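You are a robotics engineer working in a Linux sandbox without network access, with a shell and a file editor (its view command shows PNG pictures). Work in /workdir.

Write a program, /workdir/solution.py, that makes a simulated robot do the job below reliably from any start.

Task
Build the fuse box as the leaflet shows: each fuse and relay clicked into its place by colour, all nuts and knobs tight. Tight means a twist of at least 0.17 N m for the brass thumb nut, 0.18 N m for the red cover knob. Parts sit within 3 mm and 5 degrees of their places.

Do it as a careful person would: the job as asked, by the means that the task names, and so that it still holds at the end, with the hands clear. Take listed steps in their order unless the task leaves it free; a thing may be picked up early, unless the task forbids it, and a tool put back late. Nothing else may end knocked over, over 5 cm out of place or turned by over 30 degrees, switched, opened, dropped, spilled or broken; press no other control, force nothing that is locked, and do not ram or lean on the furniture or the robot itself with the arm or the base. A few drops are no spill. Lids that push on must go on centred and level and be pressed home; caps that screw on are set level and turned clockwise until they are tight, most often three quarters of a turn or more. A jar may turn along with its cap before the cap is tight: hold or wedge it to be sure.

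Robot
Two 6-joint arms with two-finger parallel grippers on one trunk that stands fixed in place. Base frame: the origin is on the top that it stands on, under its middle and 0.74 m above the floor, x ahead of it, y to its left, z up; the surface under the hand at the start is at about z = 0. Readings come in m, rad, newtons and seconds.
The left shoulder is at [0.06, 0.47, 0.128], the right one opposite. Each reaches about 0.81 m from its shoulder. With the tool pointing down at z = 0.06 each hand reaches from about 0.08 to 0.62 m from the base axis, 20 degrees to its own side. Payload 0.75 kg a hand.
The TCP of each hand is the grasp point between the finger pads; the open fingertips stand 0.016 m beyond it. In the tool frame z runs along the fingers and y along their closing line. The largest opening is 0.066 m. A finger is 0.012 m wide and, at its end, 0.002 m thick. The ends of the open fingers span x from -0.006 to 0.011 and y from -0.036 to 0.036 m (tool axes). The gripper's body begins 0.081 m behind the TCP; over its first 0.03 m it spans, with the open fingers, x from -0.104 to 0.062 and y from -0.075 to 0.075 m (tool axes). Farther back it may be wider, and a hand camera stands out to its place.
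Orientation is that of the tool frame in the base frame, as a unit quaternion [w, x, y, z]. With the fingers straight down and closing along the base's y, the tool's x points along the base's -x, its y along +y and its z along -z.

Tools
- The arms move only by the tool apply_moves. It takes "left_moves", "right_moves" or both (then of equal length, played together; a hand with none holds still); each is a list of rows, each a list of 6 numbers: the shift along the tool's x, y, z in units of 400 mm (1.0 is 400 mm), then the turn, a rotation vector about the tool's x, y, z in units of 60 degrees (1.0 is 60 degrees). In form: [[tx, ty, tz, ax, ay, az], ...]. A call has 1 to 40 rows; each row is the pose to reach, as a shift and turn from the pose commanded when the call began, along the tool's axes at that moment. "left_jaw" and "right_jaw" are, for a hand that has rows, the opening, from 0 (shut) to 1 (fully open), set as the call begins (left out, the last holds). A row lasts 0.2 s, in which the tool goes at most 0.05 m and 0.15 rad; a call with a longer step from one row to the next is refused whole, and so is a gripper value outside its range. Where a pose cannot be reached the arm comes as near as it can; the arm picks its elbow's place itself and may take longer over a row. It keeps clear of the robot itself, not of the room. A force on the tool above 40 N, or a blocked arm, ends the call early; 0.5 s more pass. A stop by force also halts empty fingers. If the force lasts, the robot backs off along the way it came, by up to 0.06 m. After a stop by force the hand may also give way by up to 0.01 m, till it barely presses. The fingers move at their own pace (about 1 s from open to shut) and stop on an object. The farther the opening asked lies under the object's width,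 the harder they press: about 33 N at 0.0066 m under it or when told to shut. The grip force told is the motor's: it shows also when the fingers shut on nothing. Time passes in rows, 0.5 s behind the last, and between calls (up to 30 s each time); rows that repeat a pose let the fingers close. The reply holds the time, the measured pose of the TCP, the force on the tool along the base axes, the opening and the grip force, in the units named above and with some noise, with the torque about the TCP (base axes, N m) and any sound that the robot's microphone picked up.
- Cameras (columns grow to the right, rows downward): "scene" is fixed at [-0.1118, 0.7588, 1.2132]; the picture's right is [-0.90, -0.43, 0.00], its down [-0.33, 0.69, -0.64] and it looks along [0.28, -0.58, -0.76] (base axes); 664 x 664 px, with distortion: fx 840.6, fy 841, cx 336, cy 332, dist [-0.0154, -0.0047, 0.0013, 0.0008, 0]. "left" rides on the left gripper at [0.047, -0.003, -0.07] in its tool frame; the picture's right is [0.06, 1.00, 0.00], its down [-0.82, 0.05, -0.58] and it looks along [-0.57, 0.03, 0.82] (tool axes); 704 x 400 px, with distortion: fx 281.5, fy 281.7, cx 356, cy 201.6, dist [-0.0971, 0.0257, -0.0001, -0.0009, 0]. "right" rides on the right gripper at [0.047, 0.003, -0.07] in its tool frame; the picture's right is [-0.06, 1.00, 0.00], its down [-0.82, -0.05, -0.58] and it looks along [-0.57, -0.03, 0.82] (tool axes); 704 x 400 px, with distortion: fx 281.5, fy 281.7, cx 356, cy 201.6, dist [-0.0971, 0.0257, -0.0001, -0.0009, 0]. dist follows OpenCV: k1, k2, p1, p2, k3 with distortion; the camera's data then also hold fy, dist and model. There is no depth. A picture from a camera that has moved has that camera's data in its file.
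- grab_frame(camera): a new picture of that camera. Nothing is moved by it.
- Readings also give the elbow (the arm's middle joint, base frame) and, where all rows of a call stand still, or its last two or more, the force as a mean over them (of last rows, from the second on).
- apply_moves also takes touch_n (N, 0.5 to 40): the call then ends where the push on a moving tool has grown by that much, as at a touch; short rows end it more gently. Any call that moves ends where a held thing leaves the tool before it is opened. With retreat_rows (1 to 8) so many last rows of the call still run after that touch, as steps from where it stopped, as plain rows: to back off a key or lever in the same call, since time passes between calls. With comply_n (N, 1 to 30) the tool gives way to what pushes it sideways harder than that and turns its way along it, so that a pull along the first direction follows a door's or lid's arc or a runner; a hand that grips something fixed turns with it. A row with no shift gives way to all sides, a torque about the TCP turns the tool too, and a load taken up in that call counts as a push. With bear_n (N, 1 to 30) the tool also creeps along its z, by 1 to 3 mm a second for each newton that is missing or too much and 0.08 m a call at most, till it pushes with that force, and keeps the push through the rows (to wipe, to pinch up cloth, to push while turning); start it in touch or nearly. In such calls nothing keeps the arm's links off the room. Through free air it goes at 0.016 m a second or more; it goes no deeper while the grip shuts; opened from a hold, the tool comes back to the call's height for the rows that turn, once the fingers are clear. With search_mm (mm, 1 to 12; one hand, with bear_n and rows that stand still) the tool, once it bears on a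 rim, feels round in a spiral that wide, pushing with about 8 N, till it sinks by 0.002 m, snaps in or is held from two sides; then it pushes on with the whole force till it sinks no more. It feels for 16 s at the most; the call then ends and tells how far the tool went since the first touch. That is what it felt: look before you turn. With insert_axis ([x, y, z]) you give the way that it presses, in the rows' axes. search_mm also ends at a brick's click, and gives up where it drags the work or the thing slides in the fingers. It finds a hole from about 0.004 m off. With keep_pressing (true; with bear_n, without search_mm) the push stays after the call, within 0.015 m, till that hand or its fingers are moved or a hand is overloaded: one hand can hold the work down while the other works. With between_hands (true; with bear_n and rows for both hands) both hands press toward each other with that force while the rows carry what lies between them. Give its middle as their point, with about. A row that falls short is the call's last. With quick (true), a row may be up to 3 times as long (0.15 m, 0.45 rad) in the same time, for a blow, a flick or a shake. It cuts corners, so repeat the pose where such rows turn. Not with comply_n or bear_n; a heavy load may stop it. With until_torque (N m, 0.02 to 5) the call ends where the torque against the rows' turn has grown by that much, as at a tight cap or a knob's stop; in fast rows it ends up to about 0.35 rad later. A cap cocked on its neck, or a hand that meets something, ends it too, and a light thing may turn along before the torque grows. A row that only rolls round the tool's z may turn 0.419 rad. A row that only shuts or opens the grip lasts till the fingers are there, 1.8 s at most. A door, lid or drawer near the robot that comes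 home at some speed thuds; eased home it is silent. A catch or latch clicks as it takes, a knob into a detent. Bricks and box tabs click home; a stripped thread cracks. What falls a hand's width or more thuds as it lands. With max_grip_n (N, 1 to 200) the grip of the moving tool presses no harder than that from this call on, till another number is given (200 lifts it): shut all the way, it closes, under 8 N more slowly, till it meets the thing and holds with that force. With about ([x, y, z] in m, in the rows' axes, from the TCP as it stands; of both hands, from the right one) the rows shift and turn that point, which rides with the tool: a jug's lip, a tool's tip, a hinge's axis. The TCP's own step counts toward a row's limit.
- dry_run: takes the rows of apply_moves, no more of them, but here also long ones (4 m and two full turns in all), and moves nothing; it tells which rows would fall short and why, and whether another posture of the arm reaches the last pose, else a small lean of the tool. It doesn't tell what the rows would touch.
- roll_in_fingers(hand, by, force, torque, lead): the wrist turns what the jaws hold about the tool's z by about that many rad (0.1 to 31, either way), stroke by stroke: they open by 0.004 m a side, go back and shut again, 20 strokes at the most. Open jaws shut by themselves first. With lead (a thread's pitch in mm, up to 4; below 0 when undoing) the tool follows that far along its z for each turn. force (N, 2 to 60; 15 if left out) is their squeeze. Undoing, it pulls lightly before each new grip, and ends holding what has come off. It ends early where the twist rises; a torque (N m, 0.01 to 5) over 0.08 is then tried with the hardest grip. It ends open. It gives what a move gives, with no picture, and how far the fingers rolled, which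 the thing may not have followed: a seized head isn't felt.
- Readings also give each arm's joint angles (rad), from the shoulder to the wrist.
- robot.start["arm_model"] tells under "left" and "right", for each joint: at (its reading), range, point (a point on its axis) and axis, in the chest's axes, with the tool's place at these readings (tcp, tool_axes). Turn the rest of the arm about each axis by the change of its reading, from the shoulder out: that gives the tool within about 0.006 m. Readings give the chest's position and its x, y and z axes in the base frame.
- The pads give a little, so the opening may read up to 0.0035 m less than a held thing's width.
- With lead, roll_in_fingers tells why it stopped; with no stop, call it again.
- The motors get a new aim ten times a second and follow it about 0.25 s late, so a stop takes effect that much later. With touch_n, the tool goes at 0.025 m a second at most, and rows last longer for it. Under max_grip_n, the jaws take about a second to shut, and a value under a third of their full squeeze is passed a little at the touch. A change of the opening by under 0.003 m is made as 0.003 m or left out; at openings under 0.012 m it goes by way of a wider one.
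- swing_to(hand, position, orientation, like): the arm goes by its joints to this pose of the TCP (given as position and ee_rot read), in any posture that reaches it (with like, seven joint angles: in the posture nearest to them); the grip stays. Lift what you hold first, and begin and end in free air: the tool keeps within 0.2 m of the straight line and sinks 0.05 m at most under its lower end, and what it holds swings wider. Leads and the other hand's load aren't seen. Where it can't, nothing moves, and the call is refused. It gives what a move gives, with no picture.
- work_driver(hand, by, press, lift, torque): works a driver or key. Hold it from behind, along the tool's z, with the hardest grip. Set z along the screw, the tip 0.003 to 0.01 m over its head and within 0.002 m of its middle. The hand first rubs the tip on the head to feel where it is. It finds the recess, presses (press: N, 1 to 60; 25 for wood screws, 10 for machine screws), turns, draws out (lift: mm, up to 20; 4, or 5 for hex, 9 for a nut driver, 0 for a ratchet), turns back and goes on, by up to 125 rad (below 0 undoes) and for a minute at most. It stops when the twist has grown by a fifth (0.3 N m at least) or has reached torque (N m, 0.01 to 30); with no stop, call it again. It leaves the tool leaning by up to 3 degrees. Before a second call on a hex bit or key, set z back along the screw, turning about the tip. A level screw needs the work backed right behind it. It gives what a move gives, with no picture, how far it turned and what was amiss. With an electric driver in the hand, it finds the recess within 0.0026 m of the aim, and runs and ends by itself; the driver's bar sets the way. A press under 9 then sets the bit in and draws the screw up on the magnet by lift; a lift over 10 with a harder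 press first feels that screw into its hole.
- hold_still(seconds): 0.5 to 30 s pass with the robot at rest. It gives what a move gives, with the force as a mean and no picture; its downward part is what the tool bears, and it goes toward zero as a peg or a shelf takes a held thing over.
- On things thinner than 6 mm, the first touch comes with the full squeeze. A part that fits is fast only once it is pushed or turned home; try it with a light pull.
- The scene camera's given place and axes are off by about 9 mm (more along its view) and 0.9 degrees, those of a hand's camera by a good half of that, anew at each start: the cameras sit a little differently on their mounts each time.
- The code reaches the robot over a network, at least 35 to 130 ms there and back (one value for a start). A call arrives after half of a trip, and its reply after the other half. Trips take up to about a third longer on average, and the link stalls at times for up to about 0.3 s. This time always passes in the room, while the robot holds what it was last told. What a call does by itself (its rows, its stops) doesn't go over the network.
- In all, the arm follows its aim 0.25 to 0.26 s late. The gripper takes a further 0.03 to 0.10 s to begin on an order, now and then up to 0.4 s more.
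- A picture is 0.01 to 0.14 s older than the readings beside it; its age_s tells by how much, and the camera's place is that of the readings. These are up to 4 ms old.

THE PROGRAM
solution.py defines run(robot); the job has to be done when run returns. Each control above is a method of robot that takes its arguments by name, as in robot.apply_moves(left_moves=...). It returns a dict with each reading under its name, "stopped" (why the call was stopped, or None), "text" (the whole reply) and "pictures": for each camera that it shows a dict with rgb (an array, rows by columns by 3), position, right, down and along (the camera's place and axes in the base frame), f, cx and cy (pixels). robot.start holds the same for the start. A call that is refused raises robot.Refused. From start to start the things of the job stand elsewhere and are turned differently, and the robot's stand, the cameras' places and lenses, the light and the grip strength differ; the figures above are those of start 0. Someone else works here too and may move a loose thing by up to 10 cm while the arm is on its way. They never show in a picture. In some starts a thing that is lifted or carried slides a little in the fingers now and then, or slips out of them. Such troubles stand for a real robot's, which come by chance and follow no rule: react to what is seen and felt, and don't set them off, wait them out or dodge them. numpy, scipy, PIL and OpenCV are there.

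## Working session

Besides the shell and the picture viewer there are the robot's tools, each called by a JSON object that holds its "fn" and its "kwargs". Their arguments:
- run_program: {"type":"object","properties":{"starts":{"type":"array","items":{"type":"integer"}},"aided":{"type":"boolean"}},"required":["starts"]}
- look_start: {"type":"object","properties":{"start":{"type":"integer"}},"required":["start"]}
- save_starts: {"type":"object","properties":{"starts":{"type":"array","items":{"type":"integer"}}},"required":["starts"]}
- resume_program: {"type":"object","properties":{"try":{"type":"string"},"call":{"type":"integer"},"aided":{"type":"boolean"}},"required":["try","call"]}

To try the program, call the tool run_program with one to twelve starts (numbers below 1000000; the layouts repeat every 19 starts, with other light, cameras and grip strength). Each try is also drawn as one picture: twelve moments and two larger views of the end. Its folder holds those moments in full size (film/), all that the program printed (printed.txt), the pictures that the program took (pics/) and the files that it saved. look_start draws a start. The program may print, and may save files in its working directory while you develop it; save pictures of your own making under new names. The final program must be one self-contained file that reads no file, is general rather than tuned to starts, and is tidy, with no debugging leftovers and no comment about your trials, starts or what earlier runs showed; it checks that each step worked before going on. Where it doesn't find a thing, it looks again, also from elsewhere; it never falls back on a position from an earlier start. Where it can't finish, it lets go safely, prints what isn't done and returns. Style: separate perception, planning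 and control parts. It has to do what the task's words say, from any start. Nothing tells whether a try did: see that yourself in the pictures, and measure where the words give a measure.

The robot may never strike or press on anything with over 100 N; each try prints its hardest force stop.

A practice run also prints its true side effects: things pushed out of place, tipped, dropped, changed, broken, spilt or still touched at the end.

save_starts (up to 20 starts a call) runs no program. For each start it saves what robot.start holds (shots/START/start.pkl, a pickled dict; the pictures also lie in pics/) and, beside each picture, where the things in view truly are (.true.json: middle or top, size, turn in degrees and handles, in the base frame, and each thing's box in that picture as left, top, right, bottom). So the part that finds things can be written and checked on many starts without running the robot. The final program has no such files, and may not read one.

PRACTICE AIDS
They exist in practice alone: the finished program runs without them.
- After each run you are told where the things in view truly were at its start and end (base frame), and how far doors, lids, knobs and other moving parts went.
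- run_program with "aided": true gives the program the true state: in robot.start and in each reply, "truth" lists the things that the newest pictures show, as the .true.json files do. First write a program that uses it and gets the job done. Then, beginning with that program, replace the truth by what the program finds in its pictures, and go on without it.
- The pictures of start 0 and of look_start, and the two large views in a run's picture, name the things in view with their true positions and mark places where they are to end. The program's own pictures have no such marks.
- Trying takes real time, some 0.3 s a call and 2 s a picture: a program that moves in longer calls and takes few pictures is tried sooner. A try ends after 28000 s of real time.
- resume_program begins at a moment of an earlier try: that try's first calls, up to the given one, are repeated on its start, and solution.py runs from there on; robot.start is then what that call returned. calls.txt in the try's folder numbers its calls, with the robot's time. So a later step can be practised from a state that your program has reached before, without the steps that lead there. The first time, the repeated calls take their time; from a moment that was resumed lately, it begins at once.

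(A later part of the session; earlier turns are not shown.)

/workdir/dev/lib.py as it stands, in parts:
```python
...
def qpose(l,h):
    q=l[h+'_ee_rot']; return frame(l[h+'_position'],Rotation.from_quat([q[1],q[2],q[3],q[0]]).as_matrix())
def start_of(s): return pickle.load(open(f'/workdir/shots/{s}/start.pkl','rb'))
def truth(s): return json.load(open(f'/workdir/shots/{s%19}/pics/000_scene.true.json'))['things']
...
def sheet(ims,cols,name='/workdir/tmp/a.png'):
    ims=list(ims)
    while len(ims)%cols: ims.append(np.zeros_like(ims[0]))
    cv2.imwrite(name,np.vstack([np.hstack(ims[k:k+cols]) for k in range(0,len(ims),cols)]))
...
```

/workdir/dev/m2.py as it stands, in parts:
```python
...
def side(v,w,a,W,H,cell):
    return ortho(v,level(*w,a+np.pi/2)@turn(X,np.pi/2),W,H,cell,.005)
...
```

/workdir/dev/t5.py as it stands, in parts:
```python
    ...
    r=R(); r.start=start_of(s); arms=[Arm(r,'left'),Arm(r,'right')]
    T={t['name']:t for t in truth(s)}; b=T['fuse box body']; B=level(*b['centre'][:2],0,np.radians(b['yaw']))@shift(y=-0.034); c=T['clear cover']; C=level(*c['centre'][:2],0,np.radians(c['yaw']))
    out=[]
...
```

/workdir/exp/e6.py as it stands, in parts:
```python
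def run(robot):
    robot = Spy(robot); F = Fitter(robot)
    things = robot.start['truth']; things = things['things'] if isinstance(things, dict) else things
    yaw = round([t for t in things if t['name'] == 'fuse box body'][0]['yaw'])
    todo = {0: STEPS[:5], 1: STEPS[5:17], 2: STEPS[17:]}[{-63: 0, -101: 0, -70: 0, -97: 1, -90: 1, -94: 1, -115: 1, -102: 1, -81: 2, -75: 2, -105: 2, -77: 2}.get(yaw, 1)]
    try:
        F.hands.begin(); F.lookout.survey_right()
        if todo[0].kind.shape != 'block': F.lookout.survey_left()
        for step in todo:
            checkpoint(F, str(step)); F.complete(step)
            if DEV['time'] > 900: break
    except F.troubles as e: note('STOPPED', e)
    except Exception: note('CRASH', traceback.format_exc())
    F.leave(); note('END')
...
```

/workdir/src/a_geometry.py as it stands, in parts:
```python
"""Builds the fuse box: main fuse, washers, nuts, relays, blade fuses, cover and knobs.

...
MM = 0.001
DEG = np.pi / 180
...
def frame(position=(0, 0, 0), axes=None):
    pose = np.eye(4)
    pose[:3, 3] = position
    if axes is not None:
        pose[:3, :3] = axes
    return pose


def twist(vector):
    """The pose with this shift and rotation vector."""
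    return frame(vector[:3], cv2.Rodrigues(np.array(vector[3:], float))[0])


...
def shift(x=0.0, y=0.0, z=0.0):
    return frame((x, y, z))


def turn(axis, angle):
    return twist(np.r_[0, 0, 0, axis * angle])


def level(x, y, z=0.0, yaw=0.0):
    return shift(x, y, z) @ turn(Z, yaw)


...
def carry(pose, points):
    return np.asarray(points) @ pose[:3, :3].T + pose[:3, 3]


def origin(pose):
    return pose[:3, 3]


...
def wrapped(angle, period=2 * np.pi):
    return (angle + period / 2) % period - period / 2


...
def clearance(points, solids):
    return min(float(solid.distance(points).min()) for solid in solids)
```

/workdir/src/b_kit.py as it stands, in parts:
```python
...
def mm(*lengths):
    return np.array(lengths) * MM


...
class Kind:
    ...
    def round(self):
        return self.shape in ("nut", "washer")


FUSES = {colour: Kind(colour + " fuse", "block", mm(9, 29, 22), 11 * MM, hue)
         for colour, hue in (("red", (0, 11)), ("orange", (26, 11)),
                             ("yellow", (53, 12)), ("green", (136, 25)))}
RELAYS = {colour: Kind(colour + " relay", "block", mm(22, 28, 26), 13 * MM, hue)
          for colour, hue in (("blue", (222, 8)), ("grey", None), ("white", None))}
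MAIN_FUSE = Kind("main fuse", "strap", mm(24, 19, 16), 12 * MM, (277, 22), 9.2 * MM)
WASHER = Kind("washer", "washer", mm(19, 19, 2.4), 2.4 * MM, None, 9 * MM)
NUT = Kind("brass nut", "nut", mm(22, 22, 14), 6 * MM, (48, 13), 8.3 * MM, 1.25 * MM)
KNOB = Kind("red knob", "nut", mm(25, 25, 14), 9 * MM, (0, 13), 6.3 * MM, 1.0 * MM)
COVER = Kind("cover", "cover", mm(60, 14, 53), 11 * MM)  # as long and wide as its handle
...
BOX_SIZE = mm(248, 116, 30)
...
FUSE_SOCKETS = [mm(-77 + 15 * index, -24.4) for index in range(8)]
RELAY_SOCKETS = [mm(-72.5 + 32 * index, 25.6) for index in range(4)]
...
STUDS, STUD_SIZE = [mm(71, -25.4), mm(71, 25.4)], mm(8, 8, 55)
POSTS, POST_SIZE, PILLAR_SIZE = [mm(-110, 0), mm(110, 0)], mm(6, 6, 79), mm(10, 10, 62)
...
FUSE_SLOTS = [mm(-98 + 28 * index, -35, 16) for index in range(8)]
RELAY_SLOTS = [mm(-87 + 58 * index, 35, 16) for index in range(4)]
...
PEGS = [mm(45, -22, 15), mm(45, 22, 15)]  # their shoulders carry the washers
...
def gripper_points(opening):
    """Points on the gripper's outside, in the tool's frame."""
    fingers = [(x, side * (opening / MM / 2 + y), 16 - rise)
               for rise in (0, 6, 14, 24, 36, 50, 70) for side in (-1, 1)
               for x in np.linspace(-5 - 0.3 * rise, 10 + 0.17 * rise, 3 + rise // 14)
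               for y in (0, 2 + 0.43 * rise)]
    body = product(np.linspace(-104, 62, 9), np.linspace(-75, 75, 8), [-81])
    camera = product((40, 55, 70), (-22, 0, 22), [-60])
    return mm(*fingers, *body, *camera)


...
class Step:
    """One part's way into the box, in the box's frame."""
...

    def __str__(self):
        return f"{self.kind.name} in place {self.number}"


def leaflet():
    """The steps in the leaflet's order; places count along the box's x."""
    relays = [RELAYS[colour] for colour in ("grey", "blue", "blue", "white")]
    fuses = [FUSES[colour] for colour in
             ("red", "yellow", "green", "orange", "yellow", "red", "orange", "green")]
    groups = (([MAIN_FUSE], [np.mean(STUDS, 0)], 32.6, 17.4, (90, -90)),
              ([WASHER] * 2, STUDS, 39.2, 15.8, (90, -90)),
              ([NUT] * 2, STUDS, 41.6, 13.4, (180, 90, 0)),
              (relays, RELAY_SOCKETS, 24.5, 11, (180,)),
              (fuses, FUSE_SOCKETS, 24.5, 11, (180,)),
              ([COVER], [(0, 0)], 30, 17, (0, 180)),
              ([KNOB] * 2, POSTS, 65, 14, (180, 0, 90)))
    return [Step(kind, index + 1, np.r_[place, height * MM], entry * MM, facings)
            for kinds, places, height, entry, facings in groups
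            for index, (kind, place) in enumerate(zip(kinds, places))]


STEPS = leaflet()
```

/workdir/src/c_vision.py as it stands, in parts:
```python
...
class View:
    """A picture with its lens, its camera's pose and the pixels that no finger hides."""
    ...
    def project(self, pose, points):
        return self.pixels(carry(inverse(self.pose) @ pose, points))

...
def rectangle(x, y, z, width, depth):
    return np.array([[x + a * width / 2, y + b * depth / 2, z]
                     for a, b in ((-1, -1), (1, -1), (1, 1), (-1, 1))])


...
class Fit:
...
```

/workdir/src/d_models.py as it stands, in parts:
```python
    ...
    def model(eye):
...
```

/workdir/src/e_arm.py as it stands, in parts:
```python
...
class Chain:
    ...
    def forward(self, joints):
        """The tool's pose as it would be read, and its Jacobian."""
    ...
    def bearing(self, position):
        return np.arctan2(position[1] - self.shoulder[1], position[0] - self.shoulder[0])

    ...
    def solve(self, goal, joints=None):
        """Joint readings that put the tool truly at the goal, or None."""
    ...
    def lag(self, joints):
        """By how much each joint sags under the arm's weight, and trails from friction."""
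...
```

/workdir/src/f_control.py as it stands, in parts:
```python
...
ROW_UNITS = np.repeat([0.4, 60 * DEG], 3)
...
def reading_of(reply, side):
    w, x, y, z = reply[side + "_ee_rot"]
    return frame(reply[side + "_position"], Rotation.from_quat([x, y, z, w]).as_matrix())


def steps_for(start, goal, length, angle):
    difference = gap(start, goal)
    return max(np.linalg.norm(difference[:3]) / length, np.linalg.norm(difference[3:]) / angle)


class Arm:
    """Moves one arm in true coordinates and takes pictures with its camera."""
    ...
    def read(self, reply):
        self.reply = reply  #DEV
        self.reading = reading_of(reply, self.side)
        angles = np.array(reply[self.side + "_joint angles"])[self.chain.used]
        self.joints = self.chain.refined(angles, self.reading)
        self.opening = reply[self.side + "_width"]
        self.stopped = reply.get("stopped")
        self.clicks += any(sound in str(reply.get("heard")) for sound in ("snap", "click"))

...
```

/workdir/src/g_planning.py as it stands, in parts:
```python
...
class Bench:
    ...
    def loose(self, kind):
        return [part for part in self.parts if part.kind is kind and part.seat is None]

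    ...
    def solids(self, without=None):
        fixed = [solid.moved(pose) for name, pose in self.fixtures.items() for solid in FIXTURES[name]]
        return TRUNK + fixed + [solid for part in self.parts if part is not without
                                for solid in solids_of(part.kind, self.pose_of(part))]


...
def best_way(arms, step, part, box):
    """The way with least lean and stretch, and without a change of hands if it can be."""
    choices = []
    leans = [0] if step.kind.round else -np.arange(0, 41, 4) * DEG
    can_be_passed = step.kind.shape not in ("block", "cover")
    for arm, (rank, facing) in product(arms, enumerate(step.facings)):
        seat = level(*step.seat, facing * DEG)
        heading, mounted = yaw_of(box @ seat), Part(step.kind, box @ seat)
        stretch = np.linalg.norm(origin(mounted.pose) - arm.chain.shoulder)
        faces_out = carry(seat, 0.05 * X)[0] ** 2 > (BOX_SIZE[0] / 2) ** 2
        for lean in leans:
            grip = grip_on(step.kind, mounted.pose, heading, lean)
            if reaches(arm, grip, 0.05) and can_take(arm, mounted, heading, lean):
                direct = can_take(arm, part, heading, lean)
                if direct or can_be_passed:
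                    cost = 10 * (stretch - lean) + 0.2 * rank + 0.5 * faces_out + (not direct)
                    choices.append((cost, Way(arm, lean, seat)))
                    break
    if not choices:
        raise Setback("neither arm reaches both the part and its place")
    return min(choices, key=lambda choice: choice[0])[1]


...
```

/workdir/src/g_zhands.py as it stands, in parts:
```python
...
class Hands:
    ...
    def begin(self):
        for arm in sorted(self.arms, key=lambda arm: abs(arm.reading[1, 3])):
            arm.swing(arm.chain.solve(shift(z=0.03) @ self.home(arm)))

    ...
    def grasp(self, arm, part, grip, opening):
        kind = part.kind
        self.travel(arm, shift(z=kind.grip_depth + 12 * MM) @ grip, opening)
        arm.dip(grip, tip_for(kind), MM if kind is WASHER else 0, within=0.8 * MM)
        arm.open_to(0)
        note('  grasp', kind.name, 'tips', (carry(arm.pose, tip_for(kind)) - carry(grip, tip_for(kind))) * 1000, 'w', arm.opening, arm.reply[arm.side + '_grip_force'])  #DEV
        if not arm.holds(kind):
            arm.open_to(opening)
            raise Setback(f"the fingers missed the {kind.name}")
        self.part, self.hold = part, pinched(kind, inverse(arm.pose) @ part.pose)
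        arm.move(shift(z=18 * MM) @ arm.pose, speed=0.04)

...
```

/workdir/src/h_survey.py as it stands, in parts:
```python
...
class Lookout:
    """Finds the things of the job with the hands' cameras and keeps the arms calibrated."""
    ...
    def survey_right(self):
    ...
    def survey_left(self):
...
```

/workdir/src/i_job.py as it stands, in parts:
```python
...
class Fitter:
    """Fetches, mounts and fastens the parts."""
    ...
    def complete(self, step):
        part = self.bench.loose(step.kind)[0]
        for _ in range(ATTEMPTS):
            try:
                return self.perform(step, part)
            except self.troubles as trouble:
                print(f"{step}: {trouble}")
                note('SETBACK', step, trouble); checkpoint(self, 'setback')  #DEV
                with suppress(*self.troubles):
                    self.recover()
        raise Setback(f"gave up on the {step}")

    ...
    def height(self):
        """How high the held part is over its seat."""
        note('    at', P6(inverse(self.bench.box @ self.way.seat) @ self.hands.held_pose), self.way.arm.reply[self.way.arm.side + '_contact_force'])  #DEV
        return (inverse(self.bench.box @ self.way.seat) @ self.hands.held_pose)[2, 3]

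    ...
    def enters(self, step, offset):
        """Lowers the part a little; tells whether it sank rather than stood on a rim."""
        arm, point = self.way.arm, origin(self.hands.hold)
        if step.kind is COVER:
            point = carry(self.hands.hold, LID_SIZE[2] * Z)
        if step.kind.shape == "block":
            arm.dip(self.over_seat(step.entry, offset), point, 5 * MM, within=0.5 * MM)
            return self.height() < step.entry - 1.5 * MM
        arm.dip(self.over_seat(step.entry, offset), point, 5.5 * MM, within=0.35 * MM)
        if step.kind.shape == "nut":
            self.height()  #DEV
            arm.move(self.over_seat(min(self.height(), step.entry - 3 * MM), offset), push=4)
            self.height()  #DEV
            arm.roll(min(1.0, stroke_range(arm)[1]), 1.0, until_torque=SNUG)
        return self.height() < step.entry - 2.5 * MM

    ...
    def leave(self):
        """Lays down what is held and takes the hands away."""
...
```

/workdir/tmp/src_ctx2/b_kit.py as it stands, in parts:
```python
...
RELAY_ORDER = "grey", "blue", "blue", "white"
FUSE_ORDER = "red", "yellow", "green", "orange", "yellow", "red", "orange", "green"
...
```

```bash
cd /workdir/dev && cat > mock.py <<'EOF'
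# kinematic dry run of the job logic: perfect vision, no physics
from lib import *
import traceback
note=keep=moved=nudged=checkpoint=lambda *a:None
class Mock:
    class Refused(Exception): pass
    def __init__(s,n):
        s.start=start_of(n); s.t=0; s.calls=0; s.pics=0; s.kind=None; s.turned=0; s.warn=set()
        s.a={h:Arm(s,h) for h in('left','right')}; s.cmd={h:a.reading for h,a in s.a.items()}; s.q={h:a.joints for h,a in s.a.items()}; s.w={h:.066 for h in s.a}
    def reply(s,h,**k):
        c=s.a[h].chain; q=s.q[h]+c.lag(s.q[h])[0]; P=c.forward(q)[0]; x,y,z,w=Rotation.from_matrix(P[:3,:3]).as_quat(); a=np.zeros(7); a[c.used]=q; s.calls+=1
        return {h+'_position':origin(P),h+'_ee_rot':[w,x,y,z],h+'_joint angles':a,h+'_width':s.w[h],h+'_contact_force':0,h+'_moment':0,h+'_grip_force':0,'stopped':None,**k}
    def swing_to(s,hand,position,orientation,like):
        w,x,y,z=orientation; s.cmd[hand]=frame(position,Rotation.from_quat([x,y,z,w]).as_matrix()); c=s.a[hand].chain; s.q[hand]=c.solve(s.cmd[hand],np.array(like)[c.used]); s.t+=1; return s.reply(hand)
    def grab_frame(s,camera): s.pics+=1; return s.start
    def apply_moves(s,**k):
        h='left' if 'left_moves' in k else 'right'; c=s.a[h].chain; last=P0=s.cmd[h]; assert len(k[h+'_moves'])<=40
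        F=s.F; w=s.w[h]
        if h+'_jaw' in k: s.w[h]=k[h+'_jaw']*.066 or s.kind.size[1]-.001
        for i,r in enumerate(k[h+'_moves']):
            P=P0@twist(np.array(r)*ROW_UNITS); assert steps_for(last,P,.05,.419 if not np.any(r[:5]) else .15)<=1; last=P; s.q[h]=c.solve(P,s.q[h])
            if (s.q[h]<c.limits[:,0]).any() or (s.q[h]>c.limits[:,1]).any(): s.warn.add(f'limit {h} {np.argmax((s.q[h]<c.limits[:,0])|(s.q[h]>c.limits[:,1]))+1} {s.step}')
            if s.kind and i%2==0:
                o=w+np.clip(s.w[h]-w,-.013*i,.013*i); pts=gripper_points(o); pts=pts[pts[:,2]<.012]
                d=clearance(carry(c.forward(s.q[h]+c.lag(s.q[h])[0])[0],pts),F.bench.solids(s.part))
                if d<-.001 and not s.pushing: s.warn.add(f'hit {h} {s.step}')
        s.t+=.2*len(k[h+'_moves'])+.6; x={}
        if 'until_torque' in k:
            s.turned+=r[5]*ROW_UNITS[5]
            if s.turned>40: x['stopped']='torque'
        r=s.reply(h,heard='snap' if s.pushing else None,**x)
        if x: s.cmd[h]=reading_of(r,h)
        return r
fit_model=lambda views,model,guess,spread:(model(np.array([.1,.1,.2])),Fit(guess,200,1.,np.eye(6)*1e-8))[1]
find_mount=lambda views,told:told
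calibrate=lambda S:{s.thing:TRUE[s.thing] for s in S}; calibrate.last=np.zeros(2)
find_landmark=lambda view,name,scales=1:Fit(TRUE[name],200,1.,np.eye(6)*1e-8)
sort_by_colour=lambda v,p,k:list(k)
Lookout.discover=lambda s,views,kind,middle,astray=None:TRUE[kind]
_mv=Arm.move
def mv(s,*g,**k): s.robot.pushing=k.get('push',0)>10; _mv(s,*g,**k); s.robot.pushing=False if not k.get('push') else s.robot.pushing
Arm.move=mv
for n in map(int,sys.argv[1:]):
    T={t['name']:t for t in truth(n)}; L=lambda t,z=0:level(*t['centre'][:2],z,np.radians(t['yaw']))
    off=round((np.mean([t['centre'][1] for t in truth(n) if 'blade' in t['name']])+.45)/.05)*.05; tray=level(.38,.16+off,0,-np.pi/2)
    TRUE={'box':L(T['fuse box body'])@shift(y=-.034),'cover':L(T['clear cover']),'rack':level(.26,-.45+off,0,-np.pi/2),'tray':tray,MAIN_FUSE:[L(T['main fuse'],.006)@turn(Z,np.pi/2)],
          WASHER:[tray@frame(p) for p in PEGS],NUT:[tray@shift(-.015,0,.006),tray@shift(-.065,.022,.006)],KNOB:[tray@shift(-.075,-.025,.006),tray@shift(-.107,.02,.006)]}
    r=Mock(n); r.step='survey'; F=r.F=Fitter(r); t0=time.time(); ways=[]
    try:
        F.hands.begin(); F.lookout.survey_right(); F.lookout.survey_left(); ts=[round(r.t)]
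        for st in STEPS:
            r.kind=st.kind; r.turned=0; r.step=str(st); r.part=F.bench.loose(st.kind)[0]; F.complete(st); ts.append(round(r.t)); ways.append(F.way.arm.side[0]+(str(round(-F.way.lean/DEG)) if F.way.lean else ''))
        F.leave()
    except Exception: traceback.print_exc()
    print(n,' '.join(ways),'t',ts[0],np.diff(ts)[[0,1,3,5,10,-3,-2,-1]] if len(ts)>20 else ts,round(r.t),'calls',r.calls,'pics',r.pics,'cpu',round(time.time()-t0),sorted(r.warn),flush=True)
EOF
(OMP_NUM_THREADS=1 python3 mock.py 2 13 18 > /tmp/m1.txt 2>&1 & OMP_NUM_THREADS=1 python3 mock.py 4 15 7 > /tmp/m2.txt 2>&1; wait); cat /tmp/m1.txt /tmp/m2.txt | cut -c1-600
```

```text
Traceback (most recent call last):
  File "/workdir/dev/mock.py", line 50, in <module>
    F.hands.begin(); F.lookout.survey_right(); F.lookout.survey_left(); ts=[round(r.t)]
                     ~~~~~~~~~~~~~~~~~~~~~~^^
  File "/workdir/src/h_survey.py", line 92, in survey_right
    self.find_camera(arm)
    ~~~~~~~~~~~~~~~~^^^^^
  File "/workdir/src/h_survey.py", line 38, in find_camera
    self.hands.travel(arm, aside @ home, WIDEST / (1 + index % 2))
    ~~~~~~~~~~~~~~~~~^^^^^^^^^^^^^^^^^^^^^^^^^^^^^^^^^^^^^^^^^^^^^
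  File "/workdir/src/g_zhands.py", line 42, in travel
    arm.move(*route(arm, goal, load, self.bench.solids(self.part)), opening=opening)
    ~~~~~~~~^^^^^^^^^^^^^^^^^^^^^^^^^^^^^^^^^^^^^^^^^^^^^^^^^^^^^^^^^^^^^^^^^^^^^^^^
  File "/workdir/dev/mock.py", line 41, in mv
    def mv(s,*g,**k): s.robot.pushing=k.get('push',0)>10; _mv(s,*g,**k); s.robot.pushing=False if not k.get('push') else s.robot.pushing
                                                          ~~~^^^^^^^^^^
  File "/workdir/src/f_control.py", line 124, in move
    moved(self, path, sense, goals[-1], push)  #DEV
    ^^^^^
NameError: name 'moved' is not defined
Traceback (most recent call last):
  File "/workdir/dev/mock.py", line 55, in <module>
    print(n,' '.join(ways),'t',ts[0],np.diff(ts)[[0,1,3,5,10,-3,-2,-1]] if len(ts)>20 else ts,round(r.t),'calls',r.calls,'pics',r.pics,'cpu',round(time.time()-t0),sorted(r.warn),flush=True)
                               ^^
NameError: name 'ts' is not defined. Did you mean: 't0'?
Traceback (most recent call last):
  File "/workdir/dev/mock.py", line 50, in <module>
    F.hands.begin(); F.lookout.survey_right(); F.lookout.survey_left(); ts=[round(r.t)]
                     ~~~~~~~~~~~~~~~~~~~~~~^^
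  File "/workdir/src/h_survey.py", line 92, in survey_right
    self.find_camera(arm)
    ~~~~~~~~~~~~~~~~^^^^^
  File "/workdir/src/h_survey.py", line 38, in find_camera
    self.hands.travel(arm, aside @ home, WIDEST / (1 + index % 2))
    ~~~~~~~~~~~~~~~~~^^^^^^^^^^^^^^^^^^^^^^^^^^^^^^^^^^^^^^^^^^^^^
  File "/workdir/src/g_zhands.py", line 42, in travel
    arm.move(*route(arm, goal, load, self.bench.solids(self.part)), opening=opening)
    ~~~~~~~~^^^^^^^^^^^^^^^^^^^^^^^^^^^^^^^^^^^^^^^^^^^^^^^^^^^^^^^^^^^^^^^^^^^^^^^^
  File "/workdir/dev/mock.py", line 41, in mv
    def mv(s,*g,**k): s.robot.pushing=k.get('push',0)>10; _mv(s,*g,**k); s.robot.pushing=False if not k.get('push') else s.robot.pushing
                                                          ~~~^^^^^^^^^^
  File "/workdir/src/f_control.py", line 124, in move
    moved(self, path, sense, goals[-1], push)  #DEV
    ^^^^^
NameError: name 'moved' is not defined
Traceback (most recent call last):
  File "/workdir/dev/mock.py", line 55, in <module>
    print(n,' '.join(ways),'t',ts[0],np.diff(ts)[[0,1,3,5,10,-3,-2,-1]] if len(ts)>20 else ts,round(r.t),'calls',r.calls,'pics',r.pics,'cpu',round(time.time()-t0),sorted(r.warn),flush=True)
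                               ^^
NameError: name 'ts' is not defined. Did you mean: 't0'?
```

```bash
cd /workdir/dev && sed -i "s/^from lib import \*/exec(open('\/workdir\/dev\/lib.py').read())/" mock.py && (OMP_NUM_THREADS=1 python3 mock.py 2 13 18 > /tmp/m1.txt 2>&1 & OMP_NUM_THREADS=1 python3 mock.py 4 15 7 > /tmp/m2.txt 2>&1; wait); cat /tmp/m1.txt /tmp/m2.txt | grep -v '\^\^' | cut -c1-500 | head -30
```

```text
Traceback (most recent call last):
  File "/workdir/dev/mock.py", line 50, in <module>
    F.hands.begin(); F.lookout.survey_right(); F.lookout.survey_left(); ts=[round(r.t)]
  File "/workdir/src/h_survey.py", line 94, in survey_right
    self.circle_round(arm, "box", ((170, 10, 0.24), (90, 0, 0.22), (20, 25, 0.24), (-40, 0, 0.24)))
  File "/workdir/src/h_survey.py", line 78, in circle_round
    view = self.view_of(arm, origin(self.places[name]), -side * heading * DEG, distance, lean * DEG)
  File "/workdir/src/h_survey.py", line 51, in view_of
    self.hands.travel(arm, hand)
  File "/workdir/src/g_zhands.py", line 42, in travel
    arm.move(*route(arm, goal, load, self.bench.solids(self.part)), opening=opening)
  File "/workdir/dev/mock.py", line 41, in mv
    def mv(s,*g,**k): s.robot.pushing=k.get('push',0)>10; _mv(s,*g,**k); s.robot.pushing=False if not k.get('push') else s.robot.pushing
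  File "/workdir/src/f_control.py", line 123, in move
    self.send([self.chain.forward(aim)[0] for aim in aims], opening)
  File "/workdir/src/f_control.py", line 89, in send
    self.play([untwist(inverse(self.commanded) @ row)
  File "/workdir/src/f_control.py", line 79, in play
    self.read(self.robot.apply_moves(**options))
  File "/workdir/dev/mock.py", line 22, in apply_moves
    if (s.q[h]<c.limits[:,0]).any() or (s.q[h]>c.limits[:,1]).any(): s.warn.add(f'limit {h} {np.argmax((s.q[h]<c.limits[:,0])|(s.q[h]>c.limits[:,1]))+1} {s.step}')
TypeError: '>' not supported between instances of 'float' and 'NoneType'
Traceback (most recent call last):
  File "/workdir/dev/mock.py", line 55, in <module>
    print(n,' '.join(ways),'t',ts[0],np.diff(ts)[[0,1,3,5,10,-3,-2,-1]] if len(ts)>20 else ts,round(r.t),'calls',r.calls,'pics',r.pics,'cpu',round(time.time()-t0),sorted(r.warn),flush=True)
NameError: name 'ts' is not defined. Did you mean: 't0'?
Traceback (most recent call last):
  File "/workdir/dev/mock.py", line 50, in <module>
    F.hands.begin(); F.lookout.survey_right(); F.lookout.survey_left(); ts=[round(r.t)]
```

```bash
cd /workdir/dev && sed -i "s/        s.t+=.2\*len(k\[h+'_moves'\])+.6; x={}/        s.t+=.2*len(k[h+'_moves'])+.6; x={}; s.cmd[h]=last/" mock.py && (OMP_NUM_THREADS=1 python3 mock.py 2 13 18 > /tmp/m1.txt 2>&1 & OMP_NUM_THREADS=1 python3 mock.py 4 15 7 > /tmp/m2.txt 2>&1; wait); cat /tmp/m1.txt /tmp/m2.txt | grep -v '\^\^' | cut -c1-700 | head -30
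```

```text
Traceback (most recent call last):
  File "/workdir/dev/mock.py", line 50, in <module>
    F.hands.begin(); F.lookout.survey_right(); F.lookout.survey_left(); ts=[round(r.t)]
  File "/workdir/src/h_survey.py", line 98, in survey_right
    for slots, kinds in ((FUSE_SLOTS, [FUSES[colour] for colour in FUSE_ORDER]),
NameError: name 'FUSE_ORDER' is not defined
Traceback (most recent call last):
  File "/workdir/dev/mock.py", line 55, in <module>
    print(n,' '.join(ways),'t',ts[0],np.diff(ts)[[0,1,3,5,10,-3,-2,-1]] if len(ts)>20 else ts,round(r.t),'calls',r.calls,'pics',r.pics,'cpu',round(time.time()-t0),sorted(r.warn),flush=True)
NameError: name 'ts' is not defined. Did you mean: 't0'?
Traceback (most recent call last):
  File "/workdir/dev/mock.py", line 50, in <module>
    F.hands.begin(); F.lookout.survey_right(); F.lookout.survey_left(); ts=[round(r.t)]
  File "/workdir/src/h_survey.py", line 98, in survey_right
    for slots, kinds in ((FUSE_SLOTS, [FUSES[colour] for colour in FUSE_ORDER]),
NameError: name 'FUSE_ORDER' is not defined
Traceback (most recent call last):
  File "/workdir/dev/mock.py", line 55, in <module>
    print(n,' '.join(ways),'t',ts[0],np.diff(ts)[[0,1,3,5,10,-3,-2,-1]] if len(ts)>20 else ts,round(r.t),'calls',r.calls,'pics',r.pics,'cpu',round(time.time()-t0),sorted(r.warn),flush=True)
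NameError: name 'ts' is not defined. Did you mean: 't0'?
```

```bash
cd /workdir/dev && cat > ed.py <<'EOF'
def sub(path, old, new, count=1):
    import glob
    path = glob.glob('/workdir/src/' + path + '*')[0] if '/' not in path else '/workdir/' + path
    s = open(path).read(); assert old in s, (path, old); open(path, 'w').write(s.replace(old, new, count))
EOF
python3 - <<'EOF'
from ed import sub
sub('h_','''        for slots, kinds in ((FUSE_SLOTS, [FUSES[colour] for colour in FUSE_ORDER]),
                             (RELAY_SLOTS, [RELAYS[colour] for colour in RELAY_ORDER])):
''','''        for slots, family in ((FUSE_SLOTS, FUSES), (RELAY_SLOTS, RELAYS)):
            kinds = [step.kind for step in STEPS if step.kind in family.values()]
''')
EOF
(OMP_NUM_THREADS=1 python3 mock.py 2 13 18 > /tmp/m1.txt 2>&1 & OMP_NUM_THREADS=1 python3 mock.py 4 15 7 > /tmp/m2.txt 2>&1; wait); cat /tmp/m1.txt /tmp/m2.txt | grep -v '\^\^' | cut -c1-700 | head -20
```

```text
Traceback (most recent call last):
  File "/workdir/dev/mock.py", line 52, in <module>
    r.kind=st.kind; r.turned=0; r.step=str(st); r.part=F.bench.loose(st.kind)[0]; F.complete(st); ts.append(round(r.t)); ways.append(F.way.arm.side[0]+(str(round(-F.way.lean/DEG)) if F.way.lean else ''))
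  File "/workdir/src/i_job.py", line 26, in complete
    return self.perform(step, part)
  File "/workdir/src/i_job.py", line 48, in perform
    self.screw(step, part)
  File "/workdir/src/i_job.py", line 195, in screw
    turned = arm.roll(room, 0.9 if near_seat else 2.0, until_torque=SNUG)
  File "/workdir/src/f_control.py", line 165, in roll
    self.play([np.eye(6)[5] * angle * (index + 1) / count for index in range(count)], **options)
  File "/workdir/src/f_control.py", line 79, in play
    self.read(self.robot.apply_moves(**options))
  File "/workdir/dev/mock.py", line 21, in apply_moves
    P=P0@twist(np.array(r)*ROW_UNITS); assert steps_for(last,P,.05,.419 if not np.any(r[:5]) else .15)<=1; last=P; s.q[h]=c.solve(P,s.q[h])
AssertionError
2 r r r r r r r r r r32 r24 r16 r12 r r r r l16 t 115 [115, 169, 225, 281, 429, 581, 609, 636, 664, 692, 719, 747, 775, 803, 831, 859, 887, 915, 946] 996 calls 425 pics 92 cpu 31 ['hit left red knob in place 1', 'limit left 6 red knob in place 1']
Traceback (most recent call last):
  File "/workdir/dev/mock.py", line 52, in <module>
    r.kind=st.kind; r.turned=0; r.step=str(st); r.part=F.bench.loose(st.kind)[0]; F.complete(st); ts.append(round(r.t)); ways.append(F.way.arm.side[0]+(str(round(-F.way.lean/DEG)) if F.way.lean else ''))
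```

```bash
cd /workdir && ls runs/012_start2/film runs/009_start7/film | tr '\n' ' '; cd dev; python3 - <<'EOF'
from lib import *
ims=[]
for s in (0,2,5,7):
    st=start_of(s); v=View(st['pictures']['scene'])
    for h in ('left','right'):
        P=reading_of(st,h); im=cv2.resize(np.array(st['pictures']['scene']['rgb'])[:,:,::-1],None,fx=2,fy=2,interpolation=cv2.INTER_CUBIC); im=(255*(im/255)**.55).astype(np.uint8)
        for z in(-.081,-.111): cv2.polylines(im,[(v.project(P,rectangle(-.021,0,z,.166,.15))*2).astype(np.int32)],True,(0,255,0),1)
        c=v.project(P,np.array([[-.02,0,-.08]]))[0]*2; 
        if 0<c[0]<1328 and 0<c[1]<1328: ims.append(cv2.getRectSubPix(im,(400,400),tuple(map(float,c))))
print(len(ims)); sheet(ims,4)
EOF
```

```text
runs/009_start7/film: 00_0s.png 01_24s.png 02_62s.png 03_79s.png 04_100s.png 05_144s.png 06_174s.png 07_222s.png 08_270s.png 09_318s.png 10_398s.png 11_447s.png  runs/012_start2/film: 00_488s.png 01_516s.png 02_516s.png 03_544s.png 04_575s.png 05_575s.png 06_606s.png 07_606s.png 08_638s.png 09_674s.png 10_674s.png 11_695s.png 7
```

View /workdir/tmp/a.png

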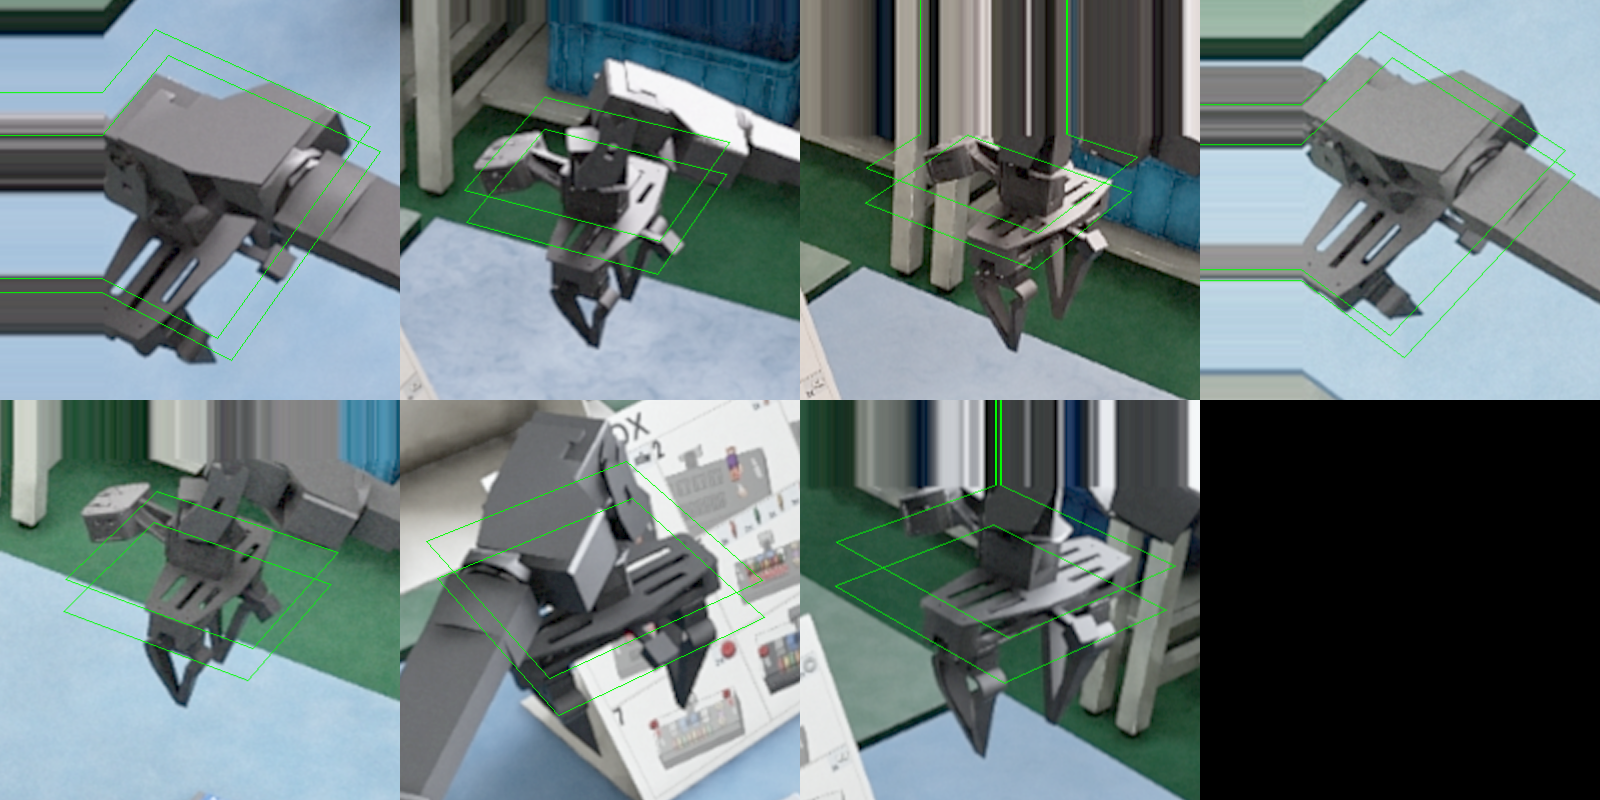

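```bash
cd /workdir/dev && python3 - <<'EOF'
from ed import sub
sub('b_','''    body = product(np.linspace(-104, 62, 9), np.linspace(-75, 75, 8), [-81])
    camera = product((40, 55, 70), (-22, 0, 22), [-60])
    return mm(*fingers, *body, *camera)''','''    rail = product((-35, 0, 35), np.linspace(-75, 75, 8), [-81])
    housing = [(x, y, z) for x, z in ((-60, -95), (-82, -95), (-104, -95), (-122, -125))
               for y in (-25, 0, 25)]
    camera = product((38, 50, 64), (-15, 0, 15), [-60])
    return mm(*fingers, *rail, *housing, *camera)''')
s=open('/workdir/src/b_kit.py').read(); s=s[:s.index('    def __str__')]+'''    def __str__(self):
        return f"part {self.number} ({self.kind.name})"


def leaflet():
    """The steps in the leaflet's order; relays and fuses go along the box's x."""
    relays = [RELAYS[colour] for colour in ("grey", "blue", "blue", "white")]
    fuses = [FUSES[colour] for colour in
             ("red", "yellow", "green", "orange", "yellow", "red", "orange", "green")]
    rows = [(MAIN_FUSE, np.mean(STUDS, 0), 32.6, 17.4, (90, -90)),
            *((WASHER, stud, 39.2, 15.8, (90, -90)) for stud in STUDS),
            *((NUT, stud, 41.6, 13.4, (180, 90)) for stud in STUDS),
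            *((kind, socket, 24.5, 11, (180,))
              for kind, socket in zip(relays + fuses, RELAY_SOCKETS + FUSE_SOCKETS)),
            (COVER, (0, 0), 30, 17, (0, 180)),
            (KNOB, POSTS[0], 65, 14, (0, 45, 80)),
            (KNOB, POSTS[1], 65, 14, (180, 135, 100))]
    return [Step(kind, number, np.r_[place, height * MM], entry * MM, facings)
            for number, (kind, place, height, entry, facings) in enumerate(rows, 1)]


STEPS = leaflet()


'''
open('/workdir/src/b_kit.py','w').write(s)
sub('g_p','''        faces_out = carry(seat, 0.05 * X)[0] ** 2 > (BOX_SIZE[0] / 2) ** 2
''','''        wound = abs(wrapped(heading - arm.chain.bearing(origin(mounted.pose))))
''')
sub('g_p','0.2 * rank + 0.5 * faces_out + (not direct)','0.2 * rank + (wound > 2.4) + (not direct)')
sub('i_job','gave up on the {step}','gave up on {step}')
EOF
(OMP_NUM_THREADS=1 python3 mock.py 2 13 18 > /tmp/m1.txt 2>&1 & OMP_NUM_THREADS=1 python3 mock.py 4 15 7 > /tmp/m2.txt 2>&1; wait); cat /tmp/m1.txt /tmp/m2.txt | grep -v '\^\^' | cut -c1-400 | head -20
```

```text
Traceback (most recent call last):
  File "/workdir/dev/mock.py", line 52, in <module>
    r.kind=st.kind; r.turned=0; r.step=str(st); r.part=F.bench.loose(st.kind)[0]; F.complete(st); ts.append(round(r.t)); ways.append(F.way.arm.side[0]+(str(round(-F.way.lean/DEG)) if F.way.lean else ''))
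  File "/workdir/src/i_job.py", line 26, in complete
    return self.perform(step, part)
  File "/workdir/src/i_job.py", line 48, in perform
    self.screw(step, part)
  File "/workdir/src/i_job.py", line 195, in screw
    turned = arm.roll(room, 0.9 if near_seat else 2.0, until_torque=SNUG)
  File "/workdir/src/f_control.py", line 165, in roll
    self.play([np.eye(6)[5] * angle * (index + 1) / count for index in range(count)], **options)
  File "/workdir/src/f_control.py", line 79, in play
    self.read(self.robot.apply_moves(**options))
  File "/workdir/dev/mock.py", line 21, in apply_moves
    P=P0@twist(np.array(r)*ROW_UNITS); assert steps_for(last,P,.05,.419 if not np.any(r[:5]) else .15)<=1; last=P; s.q[h]=c.solve(P,s.q[h])
AssertionError
2 r r r r r r r r r r r r r r r r r l16 t 115 [115, 169, 225, 281, 429, 581, 609, 636, 664, 692, 718, 746, 773, 801, 829, 857, 885, 913, 944] 989 calls 422 pics 92 cpu 28 ['hit left part 19 (red knob)', 'limit left 6 part 19 (red knob)']
Traceback (most recent call last):
  File "/workdir/dev/mock.py", line 52, in <module>
    r.kind=st.kind; r.turned=0; r.step=str(st); r.part=F.bench.loose(st.kind)[0]; F.complete(st); ts.append(round(r.t)); ways.append(F.way.arm.side[0]+(str(round(-F.way.lean/DEG)) if F.way.lean else ''))
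```

```bash
cd /workdir; ls; ls src dev exp; wc -l src/*
```

```text
__pycache__
dev
exp
pics
runs
shots
solution.py
src
start0
tmp
dev:
ba.py
ba1.py
base0.py
box1.py
build.sh
cal1.py
cp.sh
ed.py
fing.py
hooks.py
kin.py
lib.py
m1.py
m2.py
m3.py
mock.py
mont.py
mv.py
pk.py
sag.py
t1.py
t2.py
t3.py
t4.py
t5.py
t6.py
v.py
vis0.py

exp:
e1.py
e2.py
e3.py
e4.py
e5.py
e6.py

src:
a_geometry.py
b_kit.py
c_vision.py
d_models.py
e_arm.py
f_control.py
g_planning.py
g_zhands.py
h_survey.py
i_job.py
  161 src/a_geometry.py
  139 src/b_kit.py
  347 src/c_vision.py
  220 src/d_models.py
  142 src/e_arm.py
  174 src/f_control.py
  174 src/g_planning.py
   95 src/g_zhands.py
  233 src/h_survey.py
  234 src/i_job.py
 1919 total
```

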